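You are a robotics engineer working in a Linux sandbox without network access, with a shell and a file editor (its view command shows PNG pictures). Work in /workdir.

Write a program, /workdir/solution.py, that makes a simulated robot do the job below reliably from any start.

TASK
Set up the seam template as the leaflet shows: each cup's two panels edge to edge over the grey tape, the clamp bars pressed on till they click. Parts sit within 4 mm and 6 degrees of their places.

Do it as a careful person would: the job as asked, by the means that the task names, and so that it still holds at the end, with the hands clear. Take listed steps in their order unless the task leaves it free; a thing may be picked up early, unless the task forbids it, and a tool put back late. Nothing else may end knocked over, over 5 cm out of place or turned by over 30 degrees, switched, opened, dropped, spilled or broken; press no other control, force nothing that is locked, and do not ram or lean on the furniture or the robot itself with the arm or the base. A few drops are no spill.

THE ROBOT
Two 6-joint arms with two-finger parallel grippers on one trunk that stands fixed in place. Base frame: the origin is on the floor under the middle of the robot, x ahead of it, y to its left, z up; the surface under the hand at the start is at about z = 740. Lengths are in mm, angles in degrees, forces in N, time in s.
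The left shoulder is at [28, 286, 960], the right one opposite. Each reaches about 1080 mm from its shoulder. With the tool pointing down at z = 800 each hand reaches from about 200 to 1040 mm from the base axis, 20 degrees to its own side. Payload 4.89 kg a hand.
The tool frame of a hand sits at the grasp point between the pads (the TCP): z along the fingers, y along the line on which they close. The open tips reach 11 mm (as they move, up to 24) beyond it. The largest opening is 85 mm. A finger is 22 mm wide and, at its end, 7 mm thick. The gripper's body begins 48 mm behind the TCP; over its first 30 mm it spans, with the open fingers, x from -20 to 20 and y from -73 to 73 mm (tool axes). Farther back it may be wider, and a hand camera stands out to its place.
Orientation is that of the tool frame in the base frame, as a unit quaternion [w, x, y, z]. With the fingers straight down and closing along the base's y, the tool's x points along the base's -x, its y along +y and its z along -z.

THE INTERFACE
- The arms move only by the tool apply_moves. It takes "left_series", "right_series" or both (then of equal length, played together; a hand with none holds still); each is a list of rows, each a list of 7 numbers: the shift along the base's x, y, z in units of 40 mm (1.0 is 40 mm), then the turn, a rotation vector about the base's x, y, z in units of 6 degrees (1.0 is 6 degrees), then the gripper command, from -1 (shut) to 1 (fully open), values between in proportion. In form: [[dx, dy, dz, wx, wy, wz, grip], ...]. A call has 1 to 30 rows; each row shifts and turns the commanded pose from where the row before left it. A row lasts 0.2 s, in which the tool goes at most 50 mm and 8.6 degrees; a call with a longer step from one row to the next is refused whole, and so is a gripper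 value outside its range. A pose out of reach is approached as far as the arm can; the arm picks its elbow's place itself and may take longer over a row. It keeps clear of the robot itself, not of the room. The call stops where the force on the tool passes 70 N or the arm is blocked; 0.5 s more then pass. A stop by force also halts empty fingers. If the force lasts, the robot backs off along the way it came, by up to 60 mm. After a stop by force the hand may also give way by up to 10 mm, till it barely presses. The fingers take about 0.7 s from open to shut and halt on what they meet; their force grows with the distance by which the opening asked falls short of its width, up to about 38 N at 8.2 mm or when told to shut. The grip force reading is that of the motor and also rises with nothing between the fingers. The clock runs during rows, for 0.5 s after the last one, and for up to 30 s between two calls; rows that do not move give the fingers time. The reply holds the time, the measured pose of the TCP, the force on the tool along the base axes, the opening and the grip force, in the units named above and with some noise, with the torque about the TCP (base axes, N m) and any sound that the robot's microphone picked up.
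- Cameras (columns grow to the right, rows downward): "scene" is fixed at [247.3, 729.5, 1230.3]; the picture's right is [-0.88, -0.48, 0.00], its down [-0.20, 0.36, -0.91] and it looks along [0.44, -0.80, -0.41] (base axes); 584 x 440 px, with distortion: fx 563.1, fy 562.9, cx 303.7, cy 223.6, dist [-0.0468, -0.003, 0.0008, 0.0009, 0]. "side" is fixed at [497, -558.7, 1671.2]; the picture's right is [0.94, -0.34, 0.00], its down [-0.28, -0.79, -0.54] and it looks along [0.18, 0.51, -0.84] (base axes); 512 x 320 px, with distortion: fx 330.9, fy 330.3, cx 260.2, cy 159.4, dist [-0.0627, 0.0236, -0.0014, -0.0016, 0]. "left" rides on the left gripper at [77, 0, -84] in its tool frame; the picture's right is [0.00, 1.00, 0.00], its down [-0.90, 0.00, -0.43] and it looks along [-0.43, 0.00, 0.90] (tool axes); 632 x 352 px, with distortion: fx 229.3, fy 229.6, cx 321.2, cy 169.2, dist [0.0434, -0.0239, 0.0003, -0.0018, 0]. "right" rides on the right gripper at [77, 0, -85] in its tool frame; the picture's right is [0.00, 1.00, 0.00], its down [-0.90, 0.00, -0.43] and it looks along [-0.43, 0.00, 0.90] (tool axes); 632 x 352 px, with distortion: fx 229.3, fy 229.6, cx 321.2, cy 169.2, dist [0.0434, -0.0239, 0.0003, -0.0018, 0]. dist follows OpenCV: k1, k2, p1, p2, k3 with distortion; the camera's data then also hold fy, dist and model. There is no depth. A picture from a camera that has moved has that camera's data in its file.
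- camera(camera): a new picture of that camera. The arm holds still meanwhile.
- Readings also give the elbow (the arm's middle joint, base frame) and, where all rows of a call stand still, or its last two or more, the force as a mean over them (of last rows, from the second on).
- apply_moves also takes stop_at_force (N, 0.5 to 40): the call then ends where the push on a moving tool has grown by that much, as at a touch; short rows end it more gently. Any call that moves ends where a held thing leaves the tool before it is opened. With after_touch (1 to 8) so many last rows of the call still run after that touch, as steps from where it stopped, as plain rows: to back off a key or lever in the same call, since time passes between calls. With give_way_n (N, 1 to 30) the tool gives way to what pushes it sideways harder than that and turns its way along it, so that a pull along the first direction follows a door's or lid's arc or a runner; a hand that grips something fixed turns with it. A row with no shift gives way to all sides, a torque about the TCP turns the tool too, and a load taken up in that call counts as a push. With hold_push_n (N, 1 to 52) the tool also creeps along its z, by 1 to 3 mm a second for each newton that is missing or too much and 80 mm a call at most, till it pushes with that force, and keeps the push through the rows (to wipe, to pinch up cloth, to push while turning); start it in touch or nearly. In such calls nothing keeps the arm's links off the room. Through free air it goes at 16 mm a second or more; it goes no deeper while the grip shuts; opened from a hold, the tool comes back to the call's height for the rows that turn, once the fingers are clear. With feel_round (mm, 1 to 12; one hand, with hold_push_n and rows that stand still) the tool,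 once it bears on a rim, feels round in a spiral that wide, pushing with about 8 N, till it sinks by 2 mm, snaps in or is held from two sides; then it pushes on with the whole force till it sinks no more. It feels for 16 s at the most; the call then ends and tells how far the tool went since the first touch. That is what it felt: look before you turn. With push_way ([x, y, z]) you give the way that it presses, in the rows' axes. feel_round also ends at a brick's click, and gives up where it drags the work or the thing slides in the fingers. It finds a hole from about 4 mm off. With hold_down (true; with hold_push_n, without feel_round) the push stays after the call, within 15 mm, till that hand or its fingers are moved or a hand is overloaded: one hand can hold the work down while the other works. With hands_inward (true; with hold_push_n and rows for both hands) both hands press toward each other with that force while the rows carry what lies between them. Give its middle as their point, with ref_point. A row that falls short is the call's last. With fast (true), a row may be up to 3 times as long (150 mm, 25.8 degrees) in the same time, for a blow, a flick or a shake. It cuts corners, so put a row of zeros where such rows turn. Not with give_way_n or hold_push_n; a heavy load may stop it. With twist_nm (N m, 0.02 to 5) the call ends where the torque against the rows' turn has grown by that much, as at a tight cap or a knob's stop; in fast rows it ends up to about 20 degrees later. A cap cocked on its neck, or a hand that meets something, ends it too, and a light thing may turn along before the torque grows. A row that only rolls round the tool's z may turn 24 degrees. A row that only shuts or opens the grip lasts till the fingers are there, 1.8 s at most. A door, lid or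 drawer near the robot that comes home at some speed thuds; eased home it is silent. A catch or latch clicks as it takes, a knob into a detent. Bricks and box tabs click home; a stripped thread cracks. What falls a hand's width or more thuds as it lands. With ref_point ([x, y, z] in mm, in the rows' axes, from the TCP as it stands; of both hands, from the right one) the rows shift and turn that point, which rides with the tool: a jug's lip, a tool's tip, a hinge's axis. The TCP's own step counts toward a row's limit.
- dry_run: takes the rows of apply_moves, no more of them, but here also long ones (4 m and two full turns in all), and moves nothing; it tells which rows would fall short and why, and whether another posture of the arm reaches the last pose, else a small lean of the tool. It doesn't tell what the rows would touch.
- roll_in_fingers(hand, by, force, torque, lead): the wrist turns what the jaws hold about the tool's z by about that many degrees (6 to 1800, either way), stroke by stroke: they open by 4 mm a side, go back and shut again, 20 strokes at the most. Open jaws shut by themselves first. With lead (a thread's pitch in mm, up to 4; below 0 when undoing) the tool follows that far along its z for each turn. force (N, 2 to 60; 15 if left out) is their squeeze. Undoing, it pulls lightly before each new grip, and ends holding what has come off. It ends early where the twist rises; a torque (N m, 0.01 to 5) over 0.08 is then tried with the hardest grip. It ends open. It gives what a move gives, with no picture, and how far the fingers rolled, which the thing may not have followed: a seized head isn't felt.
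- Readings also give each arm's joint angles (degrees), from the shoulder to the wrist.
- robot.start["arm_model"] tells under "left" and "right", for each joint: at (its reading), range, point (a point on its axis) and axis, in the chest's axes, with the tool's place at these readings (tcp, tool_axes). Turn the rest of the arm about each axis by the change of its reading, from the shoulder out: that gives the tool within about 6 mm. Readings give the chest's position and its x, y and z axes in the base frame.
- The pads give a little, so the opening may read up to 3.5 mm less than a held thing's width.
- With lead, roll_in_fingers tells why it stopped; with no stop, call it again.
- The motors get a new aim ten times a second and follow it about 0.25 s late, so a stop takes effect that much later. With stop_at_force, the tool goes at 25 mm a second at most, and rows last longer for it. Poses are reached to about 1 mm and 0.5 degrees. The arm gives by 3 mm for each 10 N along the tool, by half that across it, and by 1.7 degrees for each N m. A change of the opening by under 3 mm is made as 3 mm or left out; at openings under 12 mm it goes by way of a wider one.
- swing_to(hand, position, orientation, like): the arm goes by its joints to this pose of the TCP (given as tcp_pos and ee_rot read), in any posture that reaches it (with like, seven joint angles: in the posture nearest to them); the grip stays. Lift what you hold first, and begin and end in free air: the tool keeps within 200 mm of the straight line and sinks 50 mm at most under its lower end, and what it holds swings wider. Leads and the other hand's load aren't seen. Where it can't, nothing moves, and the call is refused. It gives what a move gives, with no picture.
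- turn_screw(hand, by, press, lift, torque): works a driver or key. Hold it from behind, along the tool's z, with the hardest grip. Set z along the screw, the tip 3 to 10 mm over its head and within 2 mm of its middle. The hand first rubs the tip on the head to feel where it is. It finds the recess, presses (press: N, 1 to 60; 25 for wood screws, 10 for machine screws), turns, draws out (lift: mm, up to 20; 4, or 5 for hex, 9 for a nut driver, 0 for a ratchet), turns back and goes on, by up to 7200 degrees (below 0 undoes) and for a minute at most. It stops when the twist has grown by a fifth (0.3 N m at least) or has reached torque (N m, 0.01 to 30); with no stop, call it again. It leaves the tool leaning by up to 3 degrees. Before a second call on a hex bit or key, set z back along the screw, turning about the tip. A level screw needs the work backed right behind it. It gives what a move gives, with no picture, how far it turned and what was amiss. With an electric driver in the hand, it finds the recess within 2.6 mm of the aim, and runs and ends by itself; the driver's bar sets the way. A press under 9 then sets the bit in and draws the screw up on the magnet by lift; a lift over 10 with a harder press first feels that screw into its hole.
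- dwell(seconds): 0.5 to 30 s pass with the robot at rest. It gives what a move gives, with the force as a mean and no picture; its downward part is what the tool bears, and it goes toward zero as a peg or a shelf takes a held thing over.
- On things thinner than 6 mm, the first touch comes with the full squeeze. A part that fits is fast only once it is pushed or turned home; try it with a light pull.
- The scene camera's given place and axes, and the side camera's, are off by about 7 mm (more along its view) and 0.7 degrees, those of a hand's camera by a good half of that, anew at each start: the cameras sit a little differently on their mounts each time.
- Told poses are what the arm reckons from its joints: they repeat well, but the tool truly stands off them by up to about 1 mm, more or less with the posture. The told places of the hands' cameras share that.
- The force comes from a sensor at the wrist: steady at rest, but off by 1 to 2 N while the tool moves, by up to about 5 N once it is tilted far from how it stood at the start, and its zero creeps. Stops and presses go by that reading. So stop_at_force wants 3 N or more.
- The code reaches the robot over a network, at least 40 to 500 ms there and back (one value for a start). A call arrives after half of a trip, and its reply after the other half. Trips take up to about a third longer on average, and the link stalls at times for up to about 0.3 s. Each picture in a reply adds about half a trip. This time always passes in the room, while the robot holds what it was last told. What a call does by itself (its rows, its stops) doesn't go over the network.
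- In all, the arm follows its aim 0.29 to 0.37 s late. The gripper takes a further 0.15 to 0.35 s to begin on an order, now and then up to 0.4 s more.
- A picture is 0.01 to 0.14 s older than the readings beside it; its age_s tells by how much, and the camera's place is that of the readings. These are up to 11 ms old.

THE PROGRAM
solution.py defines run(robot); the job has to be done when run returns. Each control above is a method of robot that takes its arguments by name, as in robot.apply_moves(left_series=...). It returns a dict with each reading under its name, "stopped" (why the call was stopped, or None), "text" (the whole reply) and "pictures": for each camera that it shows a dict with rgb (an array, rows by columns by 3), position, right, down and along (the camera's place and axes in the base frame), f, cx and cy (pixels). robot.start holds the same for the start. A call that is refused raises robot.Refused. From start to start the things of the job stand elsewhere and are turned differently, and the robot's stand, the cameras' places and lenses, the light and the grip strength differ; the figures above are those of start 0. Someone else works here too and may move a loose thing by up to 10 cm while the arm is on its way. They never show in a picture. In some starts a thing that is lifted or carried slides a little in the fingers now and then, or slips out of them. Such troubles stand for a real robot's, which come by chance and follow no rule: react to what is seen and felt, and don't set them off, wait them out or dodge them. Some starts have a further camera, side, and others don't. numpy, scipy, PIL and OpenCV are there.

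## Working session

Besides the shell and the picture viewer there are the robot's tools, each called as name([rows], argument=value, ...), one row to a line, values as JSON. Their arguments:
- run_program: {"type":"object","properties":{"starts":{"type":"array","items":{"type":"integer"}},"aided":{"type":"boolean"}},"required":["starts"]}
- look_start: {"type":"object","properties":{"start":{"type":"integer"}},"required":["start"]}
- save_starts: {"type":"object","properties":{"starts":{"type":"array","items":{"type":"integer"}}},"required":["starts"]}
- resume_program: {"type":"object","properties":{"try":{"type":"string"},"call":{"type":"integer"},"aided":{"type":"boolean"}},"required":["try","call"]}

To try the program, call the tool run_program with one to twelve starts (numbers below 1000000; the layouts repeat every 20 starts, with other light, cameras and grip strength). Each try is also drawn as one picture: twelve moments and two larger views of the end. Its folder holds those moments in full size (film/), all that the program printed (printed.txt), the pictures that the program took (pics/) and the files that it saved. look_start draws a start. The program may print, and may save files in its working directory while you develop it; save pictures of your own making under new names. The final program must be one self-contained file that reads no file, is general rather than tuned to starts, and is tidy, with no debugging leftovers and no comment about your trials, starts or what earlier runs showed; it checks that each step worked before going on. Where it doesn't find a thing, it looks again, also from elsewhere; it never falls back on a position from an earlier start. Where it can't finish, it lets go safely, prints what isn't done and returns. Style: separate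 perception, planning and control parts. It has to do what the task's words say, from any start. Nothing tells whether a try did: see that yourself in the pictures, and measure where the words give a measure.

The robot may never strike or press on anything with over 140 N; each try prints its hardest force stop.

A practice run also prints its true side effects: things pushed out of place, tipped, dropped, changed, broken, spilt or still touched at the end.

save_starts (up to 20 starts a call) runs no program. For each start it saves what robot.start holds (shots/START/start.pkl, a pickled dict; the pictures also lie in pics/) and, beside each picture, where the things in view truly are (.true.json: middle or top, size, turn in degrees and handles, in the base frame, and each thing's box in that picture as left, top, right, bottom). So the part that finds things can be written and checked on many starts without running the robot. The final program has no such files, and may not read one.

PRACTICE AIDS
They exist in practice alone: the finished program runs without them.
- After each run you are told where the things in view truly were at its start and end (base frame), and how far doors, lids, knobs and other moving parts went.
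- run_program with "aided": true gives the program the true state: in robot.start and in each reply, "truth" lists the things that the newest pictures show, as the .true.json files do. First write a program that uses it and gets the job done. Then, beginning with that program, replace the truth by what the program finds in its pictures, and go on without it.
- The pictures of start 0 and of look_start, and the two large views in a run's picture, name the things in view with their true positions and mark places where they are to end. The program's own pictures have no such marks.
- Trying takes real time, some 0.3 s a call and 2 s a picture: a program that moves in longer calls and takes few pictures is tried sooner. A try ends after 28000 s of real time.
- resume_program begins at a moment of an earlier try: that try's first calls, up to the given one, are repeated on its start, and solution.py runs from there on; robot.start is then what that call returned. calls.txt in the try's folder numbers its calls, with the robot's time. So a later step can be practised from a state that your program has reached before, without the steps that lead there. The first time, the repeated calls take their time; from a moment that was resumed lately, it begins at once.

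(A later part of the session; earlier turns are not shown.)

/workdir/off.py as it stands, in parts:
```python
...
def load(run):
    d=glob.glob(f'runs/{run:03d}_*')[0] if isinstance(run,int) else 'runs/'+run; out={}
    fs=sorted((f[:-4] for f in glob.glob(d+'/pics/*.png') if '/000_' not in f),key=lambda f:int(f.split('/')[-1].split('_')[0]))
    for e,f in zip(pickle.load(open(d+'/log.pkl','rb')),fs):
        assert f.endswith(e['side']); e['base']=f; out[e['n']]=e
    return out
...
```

run_program(starts=[6,2,3,4,5,7,8,9,10,11,12,13], aided=true)

```text
start 6: the program ran to its end; ended at 660 s after 292 calls; force stops 0; side effects: none; picture: runs/011_start6/film.png
truly, at the start (base frame, mm): wide cup panel middle [795.0, 325.0, 758.0], turned -90.0 degrees; slim cup panel middle [795.0, -315.0, 758.0], turned -90.0 degrees; wide cup panel middle [795.0, 425.0, 758.0], turned -90.0 degrees; slim cup panel middle [640.0, -265.0, 758.0], turned -90.0 degrees; wide cup panel middle [640.0, 375.0, 758.0], turned -90.0 degrees; slim cup panel middle [795.0, -215.0, 758.0], turned -90.0 degrees; clamp bar middle [662.0, 160.0, 757.0], turned 0.0 degrees; clamp bar middle [662.0, -50.0, 757.0], turned 0.0 degrees; clamp bar middle [623.0, 213.0, 757.0], turned -174.0 degrees; clamp bar middle [620.0, -50.0, 757.0], turned 0.0 degrees; clamp bar middle [578.0, 160.0, 757.0], turned 0.0 degrees; clamp bar middle [578.0, -50.0, 757.0], turned 0.0 degrees; seam template board middle [720.0, 55.0, 748.0], turned -90.0 degrees; seam template middle [785.0, 55.0, 759.0], turned -90.0 degrees
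truly, at the end (base frame, mm): wide cup panel middle [785.0, 213.0, 758.0], turned -90.0 degrees; slim cup panel middle [785.0, 165.0, 758.0], turned -90.0 degrees; wide cup panel middle [787.0, 83.0, 758.0], turned -90.0 degrees; slim cup panel middle [785.0, 35.0, 758.0], turned -90.0 degrees; wide cup panel middle [786.0, -47.0, 758.0], turned -90.0 degrees; slim cup panel middle [786.0, -95.0, 758.0], turned -90.0 degrees; clamp bar middle [785.0, 77.0, 771.0], turned 90.0 degrees; clamp bar middle [785.0, -97.0, 771.0], turned -90.0 degrees; clamp bar middle [785.0, 163.0, 771.0], turned -90.0 degrees; clamp bar middle [785.0, -53.0, 771.0], turned 90.0 degrees; clamp bar middle [785.0, 207.0, 771.0], turned 90.0 degrees; clamp bar middle [785.0, 33.0, 771.0], turned 90.0 degrees
The template is set up.
FINAL [('black', [0.2, 0.8, -0.3], [0.3, 0.7, 0.1]), ('beige', [1.3, 0.3, 0.2], [-0.1, 1.1, -0.0]), ('pink', [1.2, 0.7, -0.1], [0.6, 1.5, 0.4])]
calls 292 pictures 50 robot s 659.5 real s 597 cpu 31

start 2: the program ran to its end; ended at 613 s after 283 calls; force stops 0; side effects: none; picture: runs/011_start2/film.png
truly, at the start (base frame, mm): wide cup panel middle [795.0, 275.0, 758.0], turned -90.0 degrees; slim cup panel middle [795.0, -365.0, 758.0], turned -90.0 degrees; wide cup panel middle [795.0, 375.0, 758.0], turned -90.0 degrees; slim cup panel middle [640.0, -315.0, 758.0], turned -90.0 degrees; wide cup panel middle [640.0, 325.0, 758.0], turned -90.0 degrees; slim cup panel middle [795.0, -265.0, 758.0], turned -90.0 degrees; clamp bar middle [662.0, 110.0, 757.0], turned 0.0 degrees; clamp bar middle [662.0, -100.0, 757.0], turned 0.0 degrees; clamp bar middle [620.0, 110.0, 757.0], turned 0.0 degrees; clamp bar middle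 [620.0, -100.0, 757.0], turned 0.0 degrees; clamp bar middle [578.0, 110.0, 757.0], turned 0.0 degrees; clamp bar middle [578.0, -100.0, 757.0], turned 0.0 degrees; seam template board middle [720.0, 5.0, 748.0], turned -90.0 degrees; seam template middle [785.0, 5.0, 759.0], turned -90.0 degrees
truly, at the end (base frame, mm): wide cup panel middle [785.0, 163.0, 758.0], turned -90.0 degrees; slim cup panel middle [786.0, 115.0, 758.0], turned -90.0 degrees; wide cup panel middle [786.0, 33.0, 758.0], turned -90.0 degrees; slim cup panel middle [786.0, -15.0, 758.0], turned -90.0 degrees; wide cup panel middle [786.0, -97.0, 758.0], turned -90.0 degrees; slim cup panel middle [786.0, -145.0, 758.0], turned -90.0 degrees; clamp bar middle [785.0, -103.0, 771.0], turned 90.0 degrees; clamp bar middle [785.0, -17.0, 771.0], turned 90.0 degrees; clamp bar middle [785.0, 113.0, 771.0], turned 90.0 degrees; clamp bar middle [785.0, -147.0, 771.0], turned 90.0 degrees; clamp bar middle [785.0, 157.0, 771.0], turned 90.0 degrees; clamp bar middle [785.0, 27.0, 771.0], turned -90.0 degrees
The template is set up.
FINAL [('black', [0.2, 1.1, 0.2], [0.8, 1.1, 0.7]), ('beige', [0.5, 0.3, -0.3], [0.2, 1.3, 0.4]), ('pink', [0.6, -0.1, 0.1], [0.5, 1.0, 0.6])]
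calls 283 pictures 51 robot s 613.0 real s 593 cpu 41

start 3: the program ran to its end; ended at 920 s after 419 calls; force stops 0; side effects: none; picture: runs/011_start3/film.png
truly, at the start (base frame, mm): wide cup panel middle [795.0, 275.0, 758.0], turned -90.0 degrees; slim cup panel middle [795.0, -365.0, 758.0], turned -90.0 degrees; wide cup panel middle [795.0, 375.0, 758.0], turned -90.0 degrees; slim cup panel middle [640.0, -315.0, 758.0], turned -90.0 degrees; wide cup panel middle [640.0, 325.0, 758.0], turned -90.0 degrees; slim cup panel middle [795.0, -265.0, 758.0], turned -90.0 degrees; clamp bar middle [662.0, 110.0, 757.0], turned 0.0 degrees; clamp bar middle [662.0, -100.0, 757.0], turned 0.0 degrees; clamp bar middle [620.0, 110.0, 757.0], turned 0.0 degrees; clamp bar middle [620.0, -100.0, 757.0], turned 0.0 degrees; clamp bar middle [578.0, 110.0, 757.0], turned 0.0 degrees; clamp bar middle [552.0, -114.0, 755.0], turned 9.0 degrees; seam template board middle [720.0, 5.0, 748.0], turned -90.0 degrees; seam template middle [785.0, 5.0, 759.0], turned -90.0 degrees
truly, at the end (base frame, mm): wide cup panel middle [784.0, 160.0, 758.0], turned -90.0 degrees; slim cup panel middle [786.0, 113.0, 758.0], turned -90.0 degrees; wide cup panel middle [786.0, 33.0, 758.0], turned -90.0 degrees; slim cup panel middle [785.0, -15.0, 758.0], turned -90.0 degrees; wide cup panel middle [786.0, -97.0, 758.0], turned -90.0 degrees; slim cup panel middle [786.0, -145.0, 758.0], turned -90.0 degrees; clamp bar middle [785.0, -147.0, 771.0], turned 90.0 degrees; clamp bar middle [785.0, -103.0, 771.0], turned 90.0 degrees; clamp bar middle [785.0, 113.0, 771.0], turned 90.0 degrees; clamp bar middle [785.0, 27.0, 771.0], turned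 -90.0 degrees; clamp bar middle [785.0, 157.0, 771.0], turned 90.0 degrees; clamp bar middle [785.0, -17.0, 771.0], turned 90.0 degrees
Trying again: the fingers did not close on the black wide panel.
Trying again: the fingers met something on the way to the beige wide panel.
Trying again: the fingers did not close on the clamp bar.
The template is set up.
FINAL [('black', [-1.1, -0.7, 1.2], [1.7, -0.7, -0.1]), ('beige', [0.4, 0.7, 0.4], [-0.4, 1.9, 0.5]), ('pink', [0.9, 0.5, 0.1], [0.1, 1.7, 0.4])]
calls 419 pictures 80 robot s 920.2 real s 787 cpu 56

start 4: the program ran to its end; ended at 625 s after 269 calls; force stops 0; side effects: none; picture: runs/011_start4/film.png
truly, at the start (base frame, mm): wide cup panel middle [695.0, 275.0, 758.0], turned -90.0 degrees; slim cup panel middle [695.0, -365.0, 758.0], turned -90.0 degrees; wide cup panel middle [695.0, 375.0, 758.0], turned -90.0 degrees; slim cup panel middle [540.0, -315.0, 758.0], turned -90.0 degrees; wide cup panel middle [540.0, 325.0, 758.0], turned -90.0 degrees; slim cup panel middle [695.0, -265.0, 758.0], turned -90.0 degrees; clamp bar middle [562.0, 110.0, 757.0], turned 0.0 degrees; clamp bar middle [562.0, -100.0, 757.0], turned 0.0 degrees; clamp bar middle [520.0, 110.0, 757.0], turned 0.0 degrees; clamp bar middle [525.0, -126.0, 757.0], turned -177.0 degrees; clamp bar middle [478.0, 110.0, 757.0], turned 0.0 degrees; clamp bar middle [478.0, -100.0, 757.0], turned 0.0 degrees; seam template board middle [620.0, 5.0, 748.0], turned -90.0 degrees; seam template middle [685.0, 5.0, 759.0], turned -90.0 degrees
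truly, at the end (base frame, mm): wide cup panel middle [685.0, 163.0, 758.0], turned -90.0 degrees; slim cup panel middle [685.0, 115.0, 758.0], turned -90.0 degrees; wide cup panel middle [685.0, 32.0, 758.0], turned -90.0 degrees; slim cup panel middle [685.0, -15.0, 758.0], turned -90.0 degrees; wide cup panel middle [685.0, -97.0, 758.0], turned -90.0 degrees; slim cup panel middle [685.0, -145.0, 758.0], turned -90.0 degrees; clamp bar middle [685.0, 27.0, 771.0], turned 90.0 degrees; clamp bar middle [685.0, -147.0, 771.0], turned 90.0 degrees; clamp bar middle [685.0, 113.0, 771.0], turned 90.0 degrees; clamp bar middle [685.0, -17.0, 771.0], turned -90.0 degrees; clamp bar middle [685.0, 157.0, 771.0], turned 90.0 degrees; clamp bar middle [685.0, -103.0, 771.0], turned -90.0 degrees
The template is set up.
FINAL [('black', [-0.7, -0.3, 0.3], [-0.5, 1.0, 0.2]), ('beige', [-0.3, -0.9, 0.1], [0.3, 0.8, 0.3]), ('pink', [0.1, -0.2, 0.1], [-0.1, 1.2, 0.4])]
calls 269 pictures 48 robot s 624.4 real s 540 cpu 36

start 5: the program ran to its end; ended at 605 s after 296 calls; force stops 0; side effects: none; picture: runs/011_start5/film.png
truly, at the start (base frame, mm): wide cup panel middle [795.0, 275.0, 758.0], turned -90.0 degrees; slim cup panel middle [795.0, -365.0, 758.0], turned -90.0 degrees; wide cup panel middle [795.0, 375.0, 758.0], turned -90.0 degrees; slim cup panel middle [640.0, -315.0, 758.0], turned -90.0 degrees; wide cup panel middle [640.0, 325.0, 758.0], turned -90.0 degrees; slim cup panel middle [795.0, -265.0, 758.0], turned -90.0 degrees; clamp bar middle [655.0, 80.0, 757.0], turned -178.0 degrees; clamp bar middle [662.0, -100.0, 757.0], turned 0.0 degrees; clamp bar middle [620.0, 110.0, 757.0], turned 0.0 degrees; clamp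 bar middle [620.0, -100.0, 757.0], turned 0.0 degrees; clamp bar middle [578.0, 110.0, 757.0], turned 0.0 degrees; clamp bar middle [586.0, -74.0, 757.0], turned 0.0 degrees; seam template board middle [720.0, 5.0, 748.0], turned -90.0 degrees; seam template middle [785.0, 5.0, 759.0], turned -90.0 degrees
truly, at the end (base frame, mm): wide cup panel middle [784.0, 162.0, 758.0], turned -90.0 degrees; slim cup panel middle [785.0, 114.0, 758.0], turned -90.0 degrees; wide cup panel middle [785.0, 32.0, 758.0], turned -90.0 degrees; slim cup panel middle [786.0, -15.0, 758.0], turned -90.0 degrees; wide cup panel middle [787.0, -97.0, 758.0], turned -90.0 degrees; slim cup panel middle [786.0, -145.0, 758.0], turned -90.0 degrees; clamp bar middle [785.0, -103.0, 771.0], turned -90.0 degrees; clamp bar middle [785.0, -17.0, 771.0], turned 90.0 degrees; clamp bar middle [785.0, 113.0, 771.0], turned 90.0 degrees; clamp bar middle [785.0, -147.0, 771.0], turned 90.0 degrees; clamp bar middle [784.0, 157.0, 771.0], turned 90.0 degrees; clamp bar middle [785.0, 27.0, 771.0], turned 90.0 degrees
The template is set up.
FINAL [('black', [0.7, 1.0, -0.9], [0.9, 0.1, 0.4]), ('beige', [-0.1, -0.7, 0.2], [0.5, 0.9, 0.2]), ('pink', [1.3, 0.4, 0.2], [0.3, 1.5, 0.5])]
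calls 296 pictures 54 robot s 604.5 real s 591 cpu 41

start 7: the program ran to its end; ended at 815 s after 394 calls; force stops 0; side effects: none; picture: runs/011_start7/film.png
truly, at the start (base frame, mm): wide cup panel middle [745.0, 325.0, 758.0], turned -90.0 degrees; slim cup panel middle [745.0, -315.0, 758.0], turned -90.0 degrees; wide cup panel middle [745.0, 425.0, 758.0], turned -90.0 degrees; slim cup panel middle [590.0, -265.0, 758.0], turned -90.0 degrees; wide cup panel middle [590.0, 375.0, 758.0], turned -90.0 degrees; slim cup panel middle [745.0, -215.0, 758.0], turned -90.0 degrees; clamp bar middle [613.0, -25.0, 757.0], turned 2.0 degrees; clamp bar middle [493.0, -1.0, 749.0], turned 176.0 degrees; clamp bar middle [580.0, 244.0, 757.0], turned -174.0 degrees; clamp bar middle [570.0, -50.0, 757.0], turned 0.0 degrees; clamp bar middle [521.0, 179.0, 757.0], turned 173.0 degrees; clamp bar middle [558.0, -183.0, 757.0], turned 90.0 degrees; seam template board middle [670.0, 55.0, 748.0], turned -90.0 degrees; seam template middle [735.0, 55.0, 759.0], turned -90.0 degrees
truly, at the end (base frame, mm): wide cup panel middle [734.0, 212.0, 758.0], turned -90.0 degrees; slim cup panel middle [736.0, 164.0, 758.0], turned -90.0 degrees; wide cup panel middle [736.0, 84.0, 758.0], turned -88.0 degrees; slim cup panel middle [735.0, 36.0, 758.0], turned -87.0 degrees; wide cup panel middle [737.0, -47.0, 758.0], turned -90.0 degrees; slim cup panel middle [735.0, -95.0, 758.0], turned -90.0 degrees; clamp bar middle [735.0, 33.0, 771.0], turned 90.0 degrees; clamp bar middle [735.0, -53.0, 771.0], turned 90.0 degrees; clamp bar middle [735.0, 163.0, 771.0], turned -90.0 degrees; clamp bar middle [735.0, -97.0, 771.0], turned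 -90.0 degrees; clamp bar middle [735.0, 207.0, 771.0], turned 90.0 degrees; clamp bar middle [735.0, 77.0, 771.0], turned 90.0 degrees; seam template board middle [670.0, 55.0, 748.0], turned -90.0 degrees
Trying again: the black wide panel has left the fingers.
Trying again: the fingers met something on the way to the black wide panel.
Trying again: the fingers met something on the way to the black wide panel.
Trying again: the fingers met something on the way to the black wide panel.
Trying again: the fingers met something on the way down to push.
The template is set up.
FINAL [('black', [-1.6, -1.3, -0.4], [-0.6, 0.0, -0.7]), ('beige', [0.8, 1.9, 2.6], [-1.0, 2.0, 2.0]), ('pink', [0.9, -0.3, 0.0], [-0.7, 1.0, -0.0])]
calls 394 pictures 76 robot s 814.8 real s 679 cpu 48

start 8: the program ran to its end; ended at 682 s after 291 calls; force stops 0; side effects: none; picture: runs/011_start8/film.png
truly, at the start (base frame, mm): wide cup panel middle [795.0, 325.0, 758.0], turned -90.0 degrees; slim cup panel middle [795.0, -315.0, 758.0], turned -90.0 degrees; wide cup panel middle [795.0, 425.0, 758.0], turned -90.0 degrees; slim cup panel middle [640.0, -265.0, 758.0], turned -90.0 degrees; wide cup panel middle [640.0, 375.0, 758.0], turned -90.0 degrees; slim cup panel middle [795.0, -215.0, 758.0], turned -90.0 degrees; clamp bar middle [662.0, 160.0, 757.0], turned 0.0 degrees; clamp bar middle [662.0, -50.0, 757.0], turned 0.0 degrees; clamp bar middle [614.0, 298.0, 757.0], turned 100.0 degrees; clamp bar middle [620.0, -50.0, 757.0], turned 0.0 degrees; clamp bar middle [607.0, 157.0, 757.0], turned 9.0 degrees; clamp bar middle [578.0, -50.0, 757.0], turned 0.0 degrees; seam template board middle [720.0, 55.0, 748.0], turned -90.0 degrees; seam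 template middle [785.0, 55.0, 759.0], turned -90.0 degrees
truly, at the end (base frame, mm): wide cup panel middle [784.0, 212.0, 758.0], turned -90.0 degrees; slim cup panel middle [785.0, 165.0, 758.0], turned -90.0 degrees; wide cup panel middle [786.0, 82.0, 758.0], turned -90.0 degrees; slim cup panel middle [785.0, 34.0, 758.0], turned -90.0 degrees; wide cup panel middle [787.0, -46.0, 758.0], turned -90.0 degrees; slim cup panel middle [786.0, -94.0, 758.0], turned -90.0 degrees; clamp bar middle [785.0, 77.0, 771.0], turned 90.0 degrees; clamp bar middle [785.0, -97.0, 771.0], turned 90.0 degrees; clamp bar middle [785.0, 207.0, 771.0], turned 90.0 degrees; clamp bar middle [785.0, 33.0, 771.0], turned 90.0 degrees; clamp bar middle [785.0, 163.0, 771.0], turned 90.0 degrees; clamp bar middle [785.0, -53.0, 771.0], turned -90.0 degrees
The template is set up.
FINAL [('black', [-0.7, -0.4, 0.3], [-0.4, 0.2, -0.2]), ('beige', [0.9, -0.6, 0.2], [-0.2, 0.1, -0.2]), ('pink', [1.7, 0.7, 0.0], [0.4, 1.6, 0.6])]
calls 291 pictures 51 robot s 681.9 real s 572 cpu 39

start 9: the program ran to its end; ended at 565 s after 272 calls; force stops 0; side effects: none; picture: runs/011_start9/film.png
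truly, at the start (base frame, mm): wide cup panel middle [695.0, 275.0, 758.0], turned -90.0 degrees; slim cup panel middle [695.0, -365.0, 758.0], turned -90.0 degrees; wide cup panel middle [695.0, 375.0, 758.0], turned -90.0 degrees; slim cup panel middle [540.0, -315.0, 758.0], turned -90.0 degrees; wide cup panel middle [540.0, 325.0, 758.0], turned -90.0 degrees; slim cup panel middle [695.0, -265.0, 758.0], turned -90.0 degrees; clamp bar middle [562.0, 110.0, 757.0], turned 0.0 degrees; clamp bar middle [562.0, -100.0, 757.0], turned 0.0 degrees; clamp bar middle [520.0, 110.0, 757.0], turned 0.0 degrees; clamp bar middle [520.0, -100.0, 757.0], turned 0.0 degrees; clamp bar middle [478.0, 110.0, 757.0], turned 0.0 degrees; clamp bar middle [478.0, -100.0, 757.0], turned 0.0 degrees; seam template board middle [620.0, 5.0, 748.0], turned -90.0 degrees; seam template middle [685.0, 5.0, 759.0], turned -90.0 degrees; seam template leaflet middle [955.0, 77.0, 873.0], turned -100.0 degrees
truly, at the end (base frame, mm): wide cup panel middle [685.0, 164.0, 758.0], turned -90.0 degrees; slim cup panel middle [685.0, 116.0, 758.0], turned -90.0 degrees; wide cup panel middle [687.0, 34.0, 758.0], turned -90.0 degrees; slim cup panel middle [685.0, -14.0, 758.0], turned -90.0 degrees; wide cup panel middle [686.0, -97.0, 758.0], turned -89.0 degrees; slim cup panel middle [685.0, -145.0, 758.0], turned -89.0 degrees; clamp bar middle [685.0, -147.0, 771.0], turned 90.0 degrees; clamp bar middle [685.0, -103.0, 771.0], turned 90.0 degrees; clamp bar middle [685.0, 113.0, 771.0], turned -90.0 degrees; clamp bar middle [685.0, -17.0, 771.0], turned 90.0 degrees; clamp bar middle [685.0, 157.0, 771.0], turned 90.0 degrees; clamp bar middle [685.0, 27.0, 771.0], turned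 -90.0 degrees
The template is set up.
FINAL [('black', [-0.6, 1.2, 0.2], [0.5, 1.4, 0.7]), ('beige', [1.2, 0.8, -0.1], [-0.7, 1.8, 0.2]), ('pink', [0.7, 0.0, 0.6], [-0.1, 1.1, 0.6])]
calls 272 pictures 48 robot s 565.4 real s 539 cpu 34

start 10: the program ran to its end; ended at 616 s after 273 calls; force stops 0; side effects: none; picture: runs/011_start10/film.png
truly, at the start (base frame, mm): wide cup panel middle [795.0, 275.0, 758.0], turned -90.0 degrees; slim cup panel middle [795.0, -365.0, 758.0], turned -90.0 degrees; wide cup panel middle [795.0, 375.0, 758.0], turned -90.0 degrees; slim cup panel middle [640.0, -315.0, 758.0], turned -90.0 degrees; wide cup panel middle [640.0, 325.0, 758.0], turned -90.0 degrees; slim cup panel middle [795.0, -265.0, 758.0], turned -90.0 degrees; clamp bar middle [662.0, 110.0, 757.0], turned 0.0 degrees; clamp bar middle [662.0, -100.0, 757.0], turned 0.0 degrees; clamp bar middle [620.0, 110.0, 757.0], turned 0.0 degrees; clamp bar middle [620.0, -100.0, 757.0], turned 0.0 degrees; clamp bar middle [578.0, 110.0, 757.0], turned 0.0 degrees; clamp bar middle [578.0, -100.0, 757.0], turned 0.0 degrees; seam template board middle [720.0, 5.0, 748.0], turned -90.0 degrees; seam template middle [785.0, 5.0, 759.0], turned -90.0 degrees
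truly, at the end (base frame, mm): wide cup panel middle [785.0, 162.0, 758.0], turned -90.0 degrees; slim cup panel middle [786.0, 115.0, 758.0], turned -90.0 degrees; wide cup panel middle [785.0, 33.0, 758.0], turned -90.0 degrees; slim cup panel middle [785.0, -14.0, 758.0], turned -90.0 degrees; wide cup panel middle [785.0, -97.0, 758.0], turned -90.0 degrees; slim cup panel middle [786.0, -145.0, 758.0], turned -90.0 degrees; clamp bar middle [785.0, -147.0, 771.0], turned 90.0 degrees; clamp bar middle [785.0, -103.0, 771.0], turned 90.0 degrees; clamp bar middle [785.0, 113.0, 771.0], turned 90.0 degrees; clamp bar middle [785.0, -17.0, 771.0], turned 90.0 degrees; clamp bar middle [785.0, 157.0, 771.0], turned 90.0 degrees; clamp bar middle [785.0, 27.0, 771.0], turned 90.0 degrees
The template is set up.
FINAL [('black', [-0.6, -0.3, 0.3], [0.6, 0.2, 0.3]), ('beige', [-1.0, -0.5, 0.4], [-0.6, 1.7, 0.2]), ('pink', [-0.6, -0.8, 0.2], [0.2, 1.3, 0.5])]
calls 273 pictures 47 robot s 616.3 real s 532 cpu 29

start 11: the program ran to its end; ended at 676 s after 319 calls; force stops 0; side effects: none; picture: runs/011_start11/film.png
truly, at the start (base frame, mm): wide cup panel middle [795.0, 375.0, 758.0], turned -90.0 degrees; slim cup panel middle [795.0, -265.0, 758.0], turned -90.0 degrees; wide cup panel middle [795.0, 475.0, 758.0], turned -90.0 degrees; slim cup panel middle [640.0, -215.0, 758.0], turned -90.0 degrees; wide cup panel middle [640.0, 425.0, 758.0], turned -90.0 degrees; slim cup panel middle [795.0, -165.0, 758.0], turned -90.0 degrees; clamp bar middle [662.0, 210.0, 757.0], turned 0.0 degrees; clamp bar middle [662.0, 0.0, 757.0], turned 0.0 degrees; clamp bar middle [630.0, 299.0, 757.0], turned -2.0 degrees; clamp bar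 middle [620.0, 0.0, 757.0], turned 0.0 degrees; clamp bar middle [573.0, 241.0, 757.0], turned 173.0 degrees; clamp bar middle [586.0, 0.0, 757.0], turned -4.0 degrees; seam template board middle [720.0, 105.0, 748.0], turned -90.0 degrees; seam template middle [785.0, 105.0, 759.0], turned -90.0 degrees
truly, at the end (base frame, mm): wide cup panel middle [784.0, 263.0, 758.0], turned -90.0 degrees; slim cup panel middle [785.0, 215.0, 758.0], turned -90.0 degrees; wide cup panel middle [786.0, 133.0, 758.0], turned -89.0 degrees; slim cup panel middle [784.0, 85.0, 758.0], turned -89.0 degrees; wide cup panel middle [787.0, 2.0, 758.0], turned -90.0 degrees; slim cup panel middle [785.0, -46.0, 758.0], turned -90.0 degrees; clamp bar middle [785.0, -47.0, 771.0], turned 90.0 degrees; clamp bar middle [785.0, -3.0, 771.0], turned 90.0 degrees; clamp bar middle [785.0, 213.0, 771.0], turned -90.0 degrees; clamp bar middle [785.0, 83.0, 771.0], turned 90.0 degrees; clamp bar middle [784.0, 257.0, 771.0], turned 90.0 degrees; clamp bar middle [785.0, 127.0, 771.0], turned -90.0 degrees; seam template board middle [720.0, 105.0, 748.0], turned -90.0 degrees
Trying again: the fingers did not close on the clamp bar.
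The template is set up.
FINAL [('black', [0.2, 1.2, -0.7], [0.2, 0.7, 0.3]), ('beige', [1.0, 1.4, 0.4], [-0.1, 1.7, 0.9]), ('pink', [1.4, -0.5, -0.0], [0.5, 0.2, 0.1])]
calls 319 pictures 55 robot s 675.6 real s 610 cpu 42

start 12: the program ran to its end; ended at 568 s after 271 calls; force stops 0; side effects: none; picture: runs/011_start12/film.png
truly, at the start (base frame, mm): wide cup panel middle [695.0, 275.0, 758.0], turned -90.0 degrees; slim cup panel middle [695.0, -365.0, 758.0], turned -90.0 degrees; wide cup panel middle [695.0, 375.0, 758.0], turned -90.0 degrees; slim cup panel middle [540.0, -315.0, 758.0], turned -90.0 degrees; wide cup panel middle [540.0, 325.0, 758.0], turned -90.0 degrees; slim cup panel middle [695.0, -265.0, 758.0], turned -90.0 degrees; clamp bar middle [506.0, 265.0, 757.0], turned 93.0 degrees; clamp bar middle [562.0, -100.0, 757.0], turned 0.0 degrees; clamp bar middle [544.0, 144.0, 757.0], turned -162.0 degrees; clamp bar middle [520.0, -100.0, 757.0], turned 0.0 degrees; clamp bar middle [478.0, 110.0, 757.0], turned 0.0 degrees; clamp bar middle [478.0, -100.0, 757.0], turned 0.0 degrees; seam template board middle [620.0, 5.0, 748.0], turned -90.0 degrees; seam template middle [685.0, 5.0, 759.0], turned -90.0 degrees
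truly, at the end (base frame, mm): wide cup panel middle [684.0, 163.0, 758.0], turned -90.0 degrees; slim cup panel middle [686.0, 115.0, 758.0], turned -90.0 degrees; wide cup panel middle [686.0, 33.0, 758.0], turned -90.0 degrees; slim cup panel middle [686.0, -15.0, 758.0], turned -90.0 degrees; wide cup panel middle [686.0, -96.0, 758.0], turned -90.0 degrees; slim cup panel middle [686.0, -144.0, 758.0], turned -90.0 degrees; clamp bar middle [685.0, 157.0, 771.0], turned 90.0 degrees; clamp bar middle [685.0, -147.0, 771.0], turned 90.0 degrees; clamp bar middle [685.0, 27.0, 771.0], turned -90.0 degrees; clamp bar middle [685.0, -103.0, 771.0], turned 90.0 degrees; clamp bar middle [685.0, 113.0, 771.0], turned 90.0 degrees; clamp bar middle [685.0, -17.0, 771.0], turned 90.0 degrees
The template is set up.
FINAL [('black', [-1.0, -0.1, -0.1], [0.8, 0.5, 0.2]), ('beige', [0.9, -0.0, -0.0], [0.4, 1.0, 0.2]), ('pink', [1.0, 0.8, -0.6], [0.5, 1.9, 0.1])]
calls 271 pictures 47 robot s 568.2 real s 520 cpu 27

start 13: the program ran to its end; ended at 622 s after 279 calls; force stops 0; side effects: none; picture: runs/011_start13/film.png
truly, at the start (base frame, mm): wide cup panel middle [795.0, 275.0, 758.0], turned -90.0 degrees; slim cup panel middle [795.0, -365.0, 758.0], turned -90.0 degrees; wide cup panel middle [795.0, 375.0, 758.0], turned -90.0 degrees; slim cup panel middle [640.0, -315.0, 758.0], turned -90.0 degrees; wide cup panel middle [640.0, 325.0, 758.0], turned -90.0 degrees; slim cup panel middle [795.0, -265.0, 758.0], turned -90.0 degrees; clamp bar middle [662.0, 110.0, 757.0], turned 0.0 degrees; clamp bar middle [662.0, -100.0, 757.0], turned 0.0 degrees; clamp bar middle [620.0, 110.0, 757.0], turned 0.0 degrees; clamp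 bar middle [620.0, -100.0, 757.0], turned 0.0 degrees; clamp bar middle [578.0, 110.0, 757.0], turned 0.0 degrees; clamp bar middle [578.0, -100.0, 757.0], turned 0.0 degrees; seam template board middle [720.0, 5.0, 748.0], turned -90.0 degrees; seam template middle [785.0, 5.0, 759.0], turned -90.0 degrees
truly, at the end (base frame, mm): wide cup panel middle [785.0, 163.0, 758.0], turned -90.0 degrees; slim cup panel middle [785.0, 116.0, 758.0], turned -90.0 degrees; wide cup panel middle [786.0, 32.0, 758.0], turned -90.0 degrees; slim cup panel middle [786.0, -15.0, 758.0], turned -90.0 degrees; wide cup panel middle [786.0, -96.0, 758.0], turned -90.0 degrees; slim cup panel middle [785.0, -144.0, 758.0], turned -90.0 degrees; clamp bar middle [785.0, 27.0, 771.0], turned 90.0 degrees; clamp bar middle [785.0, -17.0, 771.0], turned -90.0 degrees; clamp bar middle [785.0, 113.0, 771.0], turned 90.0 degrees; clamp bar middle [785.0, -103.0, 771.0], turned 90.0 degrees; clamp bar middle [785.0, 157.0, 771.0], turned 90.0 degrees; clamp bar middle [785.0, -147.0, 771.0], turned -90.0 degrees
The template is set up.
FINAL [('black', [0.2, 1.6, 0.2], [0.1, 1.3, 0.5]), ('beige', [0.6, 0.0, 0.3], [0.1, 1.1, 0.6]), ('pink', [0.6, 0.6, 0.3], [-0.4, 2.0, 0.8])]
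calls 279 pictures 52 robot s 622.3 real s 547 cpu 41
```

```bash
cd /workdir && cp core.py tmp/core_011.py && cat > tr.sh <<'E'
#!/bin/bash
# tr.sh run pattern before after
grep -v '^      \* .*err \[ *-\?[0-2]\.[0-9]* *-\?[0-2]\.[0-9]* .*yaw -\?0\.' runs/$1/trace.txt | grep -v '^    update' | grep -B$3 -A$4 -m${5:-9} -- "$2" | sed 's/clamp bar/bar/; s/ panel//; s/ F \[.*, \(-\?[0-9.]*\)\] gap/ Fz \1 gap/' | cut -c1-165
E
chmod +x tr.sh; ./tr.sh 011_start7 'Trying' 12 14
```

```text
> examine black wide left
  #30 93s r n10 g- [731.5, -44.1, 878.1] Fz -1.0 gap 0.0   
  #31 96s r n13 g- [520.5, -419.8, 960.1] Fz -0.5 gap 85.1   
  #32 99s l n9 g- [722.0, 323.4, 821.0] Fz 0.6 gap 71.3   
  #33 picture left
    locate black wide 1 [744.5 297.3 756.1 | 0.2 t0.0] on T [9.6 242.4 -0.0 | 0.1 t0.0] sup 1.00/114 err [-0.6 -0.2  0.6] yaw 0.2 tilt 0
  #34 101s l n4 g- [722.3, 325.1, 811.0] Fz 0.3 gap 71.3   
  #35 104s l n8 g6.0 [722.3, 324.9, 780.3] Fz 0.5 gap 71.3   
  #36 106s l n6 g3.5 [722.4, 323.8, 776.0] Fz 0.4 gap 71.3   
  #37 108s l n3 g- [722.5, 323.8, 776.1] Fz 0.5 gap 54.7   
  #38 111s l n7 g6.0 [722.4, 323.7, 803.2] Fz -0.5 gap 54.7   
  #39 113s l n8 g- [713.7, 218.8, 803.4] Fz 0.4 gap 50.0  stopped in row 7 (left hand): the held thing left the tool; the commanded pose is now the measured one 
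Trying again: the black wide has left the fingers.
> recover
  #40 114s l n3 g- [713.7, 218.7, 803.2] Fz 0.0 gap 54.7   
  #41 116s l n5 g- [713.6, 218.7, 866.1] Fz 0.1 gap 84.8   
  #42 picture left
> fetch black wide [0.0 128.0 0.0 | 0.0 t0.0]
> clear_way black wide [0.0 128.0 0.0 | 0.0 t0.0]
> examine black wide
  #43 119s l n5 g- [726.6, 274.7, 817.0] Fz 0.4 gap 84.8   
  #44 picture left
    locate black wide 1 [749.0 258.6 747.7 | 1.1 t8.8] on T [14.1 203.6 -8.4 | 1.0 t8.8] sup 0.99/114 err [-0.5  0.4 -0.6] yaw 0.1 tilt 9
  #45 122s l n5 g- [727.2, 229.9, 840.5] Fz -0.1 gap 84.8   
  #46 picture left
    locate black wide 2 [749.3 258.6 746.6 | 1.1 t10.0] on T [14.4 203.7 -9.5 | 0.9 t10.0] sup 0.99/228 err [-0.3  0.3 -1.2] yaw 0.1 tilt 9
  #47 124s l n5 g- [726.9, 275.1, 817.2] Fz -0.5 gap 84.8   
--
  #69 162s l n5 g- [726.5, 303.5, 813.0] Fz 0.3 gap 85.1   
> examine black wide left
  #70 164s l n5 g- [728.9, 280.3, 815.7] Fz -0.2 gap 60.5   
  #71 picture left
    locate black wide 1 [750.8 266.4 747.2 | 2.4 t10.6] on T [15.9 211.8 -8.9 | 2.4 t10.6] sup 0.98/114 err [-0.4 -0.  -0.3] yaw 0.4 tilt 10
  #72 167s l n5 g- [730.8, 236.1, 837.3] Fz -1.1 gap 60.5   
  #73 picture left
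    locate black wide 2 [750.2 266.3 748.3 | 2.5 t9.7] on T [15.4 211.6 -7.8 | 2.5 t9.7] sup 0.99/225 err [-0.9 -0.   0.4] yaw 0.5 tilt 10
  #74 169s l n5 g- [728.9, 280.3, 815.8] Fz -0.3 gap 60.5   
  #75 171s l n4 g- [727.5, 282.6, 807.4] Fz -0.4 gap 60.5   
  #76 174s l n8 g6.0 [728.0, 288.8, 776.9] Fz -0.2 gap 60.5   
  #77 175s l n6 g3.5 [727.7, 288.5, 775.4] Fz 1.1 gap 60.5  TOUCH 
Trying again: the fingers met something on the way to the black wide.
> recover
  #78 177s l n3 g- [727.7, 288.5, 775.4] Fz 0.4 gap 65.2   
  #79 179s l n6 g- [727.9, 288.6, 805.9] Fz -0.8 gap 65.2   
  #80 181s l n5 g- [727.3, 288.1, 866.5] Fz 0.2 gap 85.1   
  #81 picture left
> fetch black wide [0.0 128.0 0.0 | 0.0 t0.0]
> examine black wide left
  #82 184s l n5 g- [720.9, 280.9, 817.0] Fz -0.4 gap 60.5   
  #83 picture left
    locate black wide 1 [750.8 266.5 747.2 | 2.5 t10.5] on T [16.0 211.7 -8.9 | 2.3 t10.5] sup 0.98/114 err [-0.3  0.1 -0.4] yaw 0.5 tilt 10
  #84 186s l n5 g- [722.1, 237.0, 839.3] Fz -0.6 gap 60.5   
  #85 picture left
    locate black wide 2 [750.6 266.5 747.4 | 2.5 t10.6] on T [15.8 211.6 -8.7 | 2.4 t10.6] sup 0.99/220 err [-0.6  0.  -0.1] yaw 0.5 tilt 10
  #86 188s l n5 g- [721.7, 280.9, 817.4] Fz -0.6 gap 60.5   
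  #87 190s l n4 g- [719.5, 281.8, 806.0] Fz 0.2 gap 60.5   
  #88 193s l n8 g6.0 [719.7, 287.2, 776.3] Fz 1.5 gap 60.5   
  #89 194s l n6 g3.5 [719.6, 287.4, 776.2] Fz 0.7 gap 60.5  TOUCH 
Trying again: the fingers met something on the way to the black wide.
> recover
  #90 196s l n3 g- [719.6, 287.3, 776.2] Fz 0.0 gap 65.2   
  #91 198s l n6 g- [719.6, 287.0, 806.5] Fz -0.9 gap 65.2   
  #92 200s l n5 g- [719.4, 287.6, 866.3] Fz 0.0 gap 85.1   
  #93 picture left
> fetch black wide [0.0 128.0 0.0 | 0.0 t0.0]
> examine black wide left
  #94 202s l n5 g- [720.4, 279.7, 816.6] Fz -0.2 gap 60.5   
  #95 picture left
    locate black wide 1 [751.1 266.5 747.3 | 2.5 t10.3] on T [16.0 211.7 -8.8 | 2.4 t10.3] sup 0.96/114 err [-0.1  0.1 -0.3] yaw 0.5 tilt 10
  #96 205s l n5 g- [722.1, 236.1, 837.6] Fz -0.5 gap 60.5   
  #97 picture left
    locate black wide 2 [750.7 266.4 747.6 | 2.5 t10.2] on T [15.6 211.6 -8.5 | 2.4 t10.2] sup 0.99/221 err [-0.4  0.  -0.1] yaw 0.5 tilt 10
  #98 207s l n5 g- [720.0, 279.3, 816.7] Fz -0.5 gap 60.5   
  #99 209s l n4 g- [719.6, 282.5, 806.2] Fz -0.1 gap 60.5   
  #100 211s l n8 g6.0 [719.8, 287.2, 776.3] Fz -0.3 gap 60.5   
  #101 213s l n6 g3.5 [720.3, 287.5, 776.0] Fz -0.2 gap 60.5  TOUCH 
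Trying again: the fingers met something on the way to the black wide.
> recover
  #102 215s l n3 g- [720.3, 287.4, 776.0] Fz -0.4 gap 65.2   
  #103 217s l n6 g- [720.0, 287.3, 806.3] Fz -0.5 gap 65.2   
  #104 219s l n5 g- [720.1, 287.3, 866.0] Fz 0.4 gap 85.1   
  #105 picture left
> fetch black wide [0.0 128.0 0.0 | 0.0 t0.0]
> examine black wide left
  #106 221s l n5 g- [728.7, 280.6, 817.0] Fz -0.6 gap 60.5   
  #107 picture left
    locate black wide 1 [751.0 266.6 747.0 | 2.5 t10.7] on T [16.0 211.7 -9.1 | 2.4 t10.7] sup 0.98/114 err [-0.1  0.2 -0.4] yaw 0.5 tilt 10
  #108 224s l n5 g- [730.0, 236.5, 838.6] Fz -0.1 gap 60.5   
  #109 picture left
    locate black wide 2 [751.2 266.7 746.3 | 2.4 t11.5] on T [16.2 211.7 -9.8 | 2.3 t11.5] sup 1.00/224 err [ 0.   0.1 -0.8] yaw 0.4 tilt 10
  #110 226s l n5 g- [728.9, 280.2, 817.2] Fz -0.2 gap 60.5   
--
  #166 329s r n3 g- [745.0, 150.4, 779.0] Fz 0.1 gap 46.1   
> inspect black
  #167 332s r n10 g- [744.9, 150.3, 858.6] Fz -1.3 gap 46.1   
  #168 336s r n17 g- [520.0, -419.7, 959.1] Fz 0.5 gap 85.1   
  #169 339s l n11 g- [736.4, 185.3, 821.3] Fz 0.3 gap 85.1   
  #170 picture left
    locate black wide 1 [733.3 183.3 756.1 | -0.1 t0.0] on T [-1.6 128.1 -0.0 | -0.3 t0.0] sup 0.99/105 err [-0.6 -0.2  0.6] yaw -0.1 tilt 0
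    locate black slim 1 [733.6 170.1 756.1 | 0.2 t0.0] on T [-1.4 115.0 -0.0 | -0.0 t0.0] sup 0.99/116 err [-0.4  0.6  0.6] yaw 0.2 tilt 0
> push_seam_shut black
  #171 342s l n5 g- [741.1, 119.5, 805.4] Fz 0.3 gap 0.0   
  #172 344s l n5 g6.0 [741.4, 119.5, 785.6] Fz 0.1 gap 0.0   
  #173 345s l n5 g3.5 [741.4, 119.5, 783.0] Fz 0.1 gap 0.0   
Trying again: the fingers met something on the way down to push.
> recover
  #174 347s l n3 g- [741.3, 119.5, 783.0] Fz 0.2 gap 5.9   
  #175 349s l n5 g- [741.3, 119.1, 805.9] Fz -0.3 gap 5.9   
  #176 351s l n5 g- [740.9, 119.8, 866.0] Fz 0.0 gap 84.8   
  #177 picture left
> inspect black
  #178 354s l n5 g- [735.0, 184.9, 821.6] Fz 0.8 gap 84.8   
  #179 picture left
    locate black wide 1 [733.2 182.9 756.1 | -0.0 t0.0] on T [-1.7 127.9 -0.0 | -0.2 t0.0] sup 1.00/106 err [-0.8 -0.6  0.6] yaw -0.0 tilt 0
    locate black slim 1 [733.4 169.9 756.1 | 0.1 t0.0] on T [-1.5 114.9 -0.0 | -0.0 t0.0] sup 0.97/116 err [-0.5  0.4  0.6] yaw 0.1 tilt 0
> push_seam_shut black
  #180 356s l n5 g- [740.5, 118.9, 805.2] Fz 0.2 gap 0.0   
  #181 358s l n5 g6.0 [740.8, 118.9, 786.3] Fz 0.5 gap 0.0   
  #182 360s l n6 g3.5 [742.0, 118.8, 781.9] Fz 0.1 gap 0.0   
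```

```bash
cd /workdir && ./tr.sh 011_start7 '#47 124s' 0 36 | cut -c1-150; echo ......; ./tr.sh 011_start7 '#110 226s' 0 50| cut -c1-150
```

```text
  #47 124s l n5 g- [726.9, 275.1, 817.2] Fz -0.5 gap 84.8   
> clear_way black wide [0.0 128.0 0.0 | 0.0 t0.0]
> drag black wide [14.4 218.7 -8.0 | 0.9 t0.0]
  #48 126s l n5 g- [751.1, 282.0, 805.9] Fz 0.0 gap 0.0   
  #49 128s l n6 g6.0 [751.7, 282.5, 783.4] Fz 0.4 gap 0.0   
  #50 130s l n15 g3.5 [751.9, 282.8, 780.8] Fz 1.1 gap 0.0  TOUCH 
  #51 132s l n4 g- [751.8, 282.8, 780.8] Fz 4.9 gap 0.0   
  #52 134s l n12 g12.0 [751.7, 287.8, 781.5] Fz 0.6 gap 0.0  TOUCH 
> examine black wide
  #53 136s l n6 g- [751.7, 287.6, 805.5] Fz -0.3 gap 0.0   
  #54 138s l n4 g- [727.2, 300.4, 813.5] Fz -0.1 gap 85.1   
  #55 picture left
    locate black wide 1 [750.4 262.4 747.1 | 1.6 t9.4] on T [15.4 207.4 -9.0 | 1.5 t9.4] sup 0.99/114 err [ 0.7  0.1 -1. ] yaw -0.4 tilt 9
  #56 141s l n5 g- [727.5, 255.7, 843.7] Fz -0.3 gap 85.1   
  #57 picture left
    locate black wide 2 [750.0 262.4 747.0 | 1.8 t10.5] on T [14.9 207.4 -9.1 | 1.6 t10.5] sup 1.00/228 err [ 0.2 -0.  -0.5] yaw -0.2 tilt 9
  #58 143s l n5 g- [727.3, 300.2, 813.7] Fz 0.4 gap 85.1   
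> clear_way black wide [0.0 128.0 0.0 | 0.0 t0.0]
> drag black wide [14.9 222.4 -8.0 | 1.6 t0.0]
  #59 146s l n4 g- [752.1, 285.9, 805.6] Fz 0.3 gap 0.0   
  #60 148s l n6 g6.0 [752.2, 285.8, 784.8] Fz 0.4 gap 0.0   
  #61 150s l n16 g3.5 [752.2, 286.0, 781.3] Fz 1.0 gap 0.0  TOUCH 
  #62 151s l n4 g- [752.2, 286.0, 781.2] Fz 5.4 gap 0.0   
  #63 154s l n12 g12.0 [752.5, 290.6, 781.7] Fz 1.5 gap 0.0  TOUCH 
> examine black wide
  #64 156s l n6 g- [752.4, 290.2, 806.3] Fz -0.6 gap 0.0   
  #65 158s l n4 g- [727.0, 303.6, 812.8] Fz 0.5 gap 85.1   
  #66 picture left
    locate black wide 1 [751.3 266.6 747.0 | 2.4 t10.3] on T [16.3 211.7 -9.1 | 2.2 t10.3] sup 1.00/114 err [ 0.1  0.2 -0.6] yaw 0.4 tilt 10
  #67 160s l n5 g- [729.0, 258.8, 842.8] Fz 0.2 gap 85.1   
  #68 picture left
    locate black wide 2 [750.8 266.7 747.2 | 2.5 t11.1] on T [15.9 211.8 -8.9 | 2.4 t11.1] sup 0.99/228 err [-0.4  0.2 -0. ] yaw 0.5 tilt 10
  #69 162s l n5 g- [726.5, 303.5, 813.0] Fz 0.3 gap 85.1   
> examine black wide left
  #70 164s l n5 g- [728.9, 280.3, 815.7] Fz -0.2 gap 60.5   
  #71 picture left
    locate black wide 1 [750.8 266.4 747.2 | 2.4 t10.6] on T [15.9 211.8 -8.9 | 2.4 t10.6] sup 0.98/114 err [-0.4 -0.  -0.3] yaw 0.4 tilt 10
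......
  #110 226s l n5 g- [728.9, 280.2, 817.2] Fz -0.2 gap 60.5   
> clear_way black wide [0.0 128.0 0.0 | 0.0 t0.0]
> drag black wide [16.2 226.7 -8.0 | 2.3 t0.0]
  #111 228s l n5 g- [753.4, 290.5, 806.3] Fz 0.4 gap 0.0   
  #112 230s l n6 g6.0 [752.9, 290.1, 783.8] Fz 0.8 gap 0.0   
  #113 232s l n15 g3.5 [752.9, 290.2, 781.7] Fz 1.0 gap 0.0  TOUCH 
  #114 234s l n4 g- [752.9, 290.2, 781.6] Fz 5.0 gap 0.0   
  #115 236s l n12 g12.0 [752.7, 295.0, 782.3] Fz 3.7 gap 0.0  TOUCH 
> examine black wide
  #116 238s l n5 g- [752.1, 294.0, 802.7] Fz -0.5 gap 0.0   
  #117 240s l n4 g- [728.8, 308.2, 813.3] Fz 0.1 gap 85.1   
  #118 picture left
    locate black wide 1 [751.7 270.3 747.1 | 3.4 t11.3] on T [16.7 215.2 -9.0 | 3.2 t11.3] sup 0.99/114 err [ 0.2 -0.2 -1.1] yaw 0.4 tilt 11
  #119 242s l n5 g- [729.7, 262.9, 843.8] Fz -0.1 gap 85.1   
  #120 picture left
    locate black wide 2 [751.6 270.2 746.7 | 3.4 t11.8] on T [16.7 215.1 -9.4 | 3.3 t11.8] sup 1.00/228 err [ 0.1 -0.4 -1.2] yaw 0.4 tilt 11
  #121 244s l n5 g- [729.3, 308.3, 812.9] Fz 0.8 gap 85.1   
> clear_way black wide [0.0 128.0 0.0 | 0.0 t0.0]
> drag black wide [16.7 230.1 -8.0 | 3.3 t0.0]
  #122 246s l n4 g- [753.0, 294.1, 805.8] Fz 0.4 gap 0.0   
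  #123 248s l n6 g6.0 [752.7, 293.4, 784.7] Fz 0.2 gap 0.0   
  #124 250s l n15 g3.5 [752.8, 293.4, 781.9] Fz 0.9 gap 0.0  TOUCH 
  #125 252s l n4 g- [752.8, 293.4, 781.8] Fz 4.9 gap 0.0   
  #126 254s l n12 g12.0 [753.0, 296.9, 782.6] Fz 1.0 gap 0.0  TOUCH 
> examine black wide
  #127 256s l n5 g- [753.4, 297.0, 806.1] Fz -0.3 gap 0.0   
  #128 258s l n4 g- [727.8, 311.3, 812.7] Fz -0.4 gap 85.1   
  #129 picture left
    locate black wide 1 [753.7 276.4 750.9 | -6.9 t8.5] on T [18.7 221.5 -5.2 | -7.0 t8.5] sup 0.24/114 err [7.5 6.3 0.3] yaw -10.9 tilt 11
    locate black wide 1 [752.0 270.3 747.2 | 3.7 t11.2] on T [17.0 215.4 -8.9 | 3.6 t11.2] sup 0.99/114 err [ 0.3 -0.3 -1. ] yaw -0.3 tilt 11
  #130 261s l n5 g- [730.7, 265.7, 842.7] Fz -0.1 gap 85.1   
  #131 picture left
    locate black wide 2 [751.7 270.3 747.3 | 3.7 t11.6] on T [16.7 215.3 -8.8 | 3.6 t11.6] sup 0.99/228 err [ 0.  -0.4 -0.8] yaw -0.3 tilt 11
  #132 263s l n5 g- [727.7, 311.5, 812.7] Fz 0.1 gap 85.1   
> examine black wide left
  #133 265s l n5 g- [721.7, 282.4, 817.2] Fz 0.0 gap 61.2   
  #134 picture left
    locate black wide 1 [751.6 270.2 747.1 | 3.8 t11.3] on T [16.8 215.3 -9.0 | 3.7 t11.3] sup 0.98/114 err [-0.1 -0.4 -1. ] yaw -0.2 tilt 11
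  #135 268s l n5 g- [724.1, 239.3, 837.2] Fz -1.0 gap 61.2   
  #136 picture left
    locate black wide 2 [751.3 270.1 747.7 | 3.8 t11.1] on T [16.4 215.2 -8.4 | 3.7 t11.1] sup 1.00/224 err [-0.5 -0.5 -0.5] yaw -0.2 tilt 11
  #137 270s l n5 g- [721.7, 281.8, 816.8] Fz 0.0 gap 61.2   
  #138 272s l n4 g- [720.3, 284.2, 808.0] Fz -0.5 gap 61.2   
  #139 274s l n8 g6.0 [719.9, 290.5, 775.8] Fz -0.1 gap 61.2   
  #140 276s l n5 g3.5 [720.2, 290.9, 773.9] Fz 0.7 gap 61.2  TOUCH 
  #141 278s l n3 g- [720.2, 290.8, 774.0] Fz 0.1 gap 54.7   
  #142 281s l n8 g6.0 [719.7, 290.9, 808.3] Fz -0.6 gap 54.7   
  #143 283s l n7 g- [705.9, 210.0, 803.4] Fz -0.1 gap 54.7   
  #144 picture left
    held black wide ('change [ 1.1 -0.7  0.1] [-2.   1.2  0.4]', 'err [ 0.8 -0.3 -1.1] yaw 0.6 tilt 3')
  #145 285s l n4 g- [703.5, 209.8, 804.5] Fz -0.2 gap 54.7   
```

```bash
cd /workdir && cat > mont2.py <<'E'
import sys,pickle,glob,cv2,numpy as np
from off import load
L=load(sys.argv[1]); ims=[]
for n in map(int,sys.argv[2:]):
    im=cv2.imread(L[n]['base']+'.png'); cv2.putText(im,str(n),(5,20),0,0.7,(0,0,255),2); ims.append(im)
if len(ims)%2: ims.append(ims[0]*0)
cv2.imwrite('tmp/a.png',np.vstack([np.hstack(ims[i:i+2]) for i in range(0,len(ims),2)]))
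E
python mont2.py 011_start7 42 44 71 73
```

```text
(no output)
```

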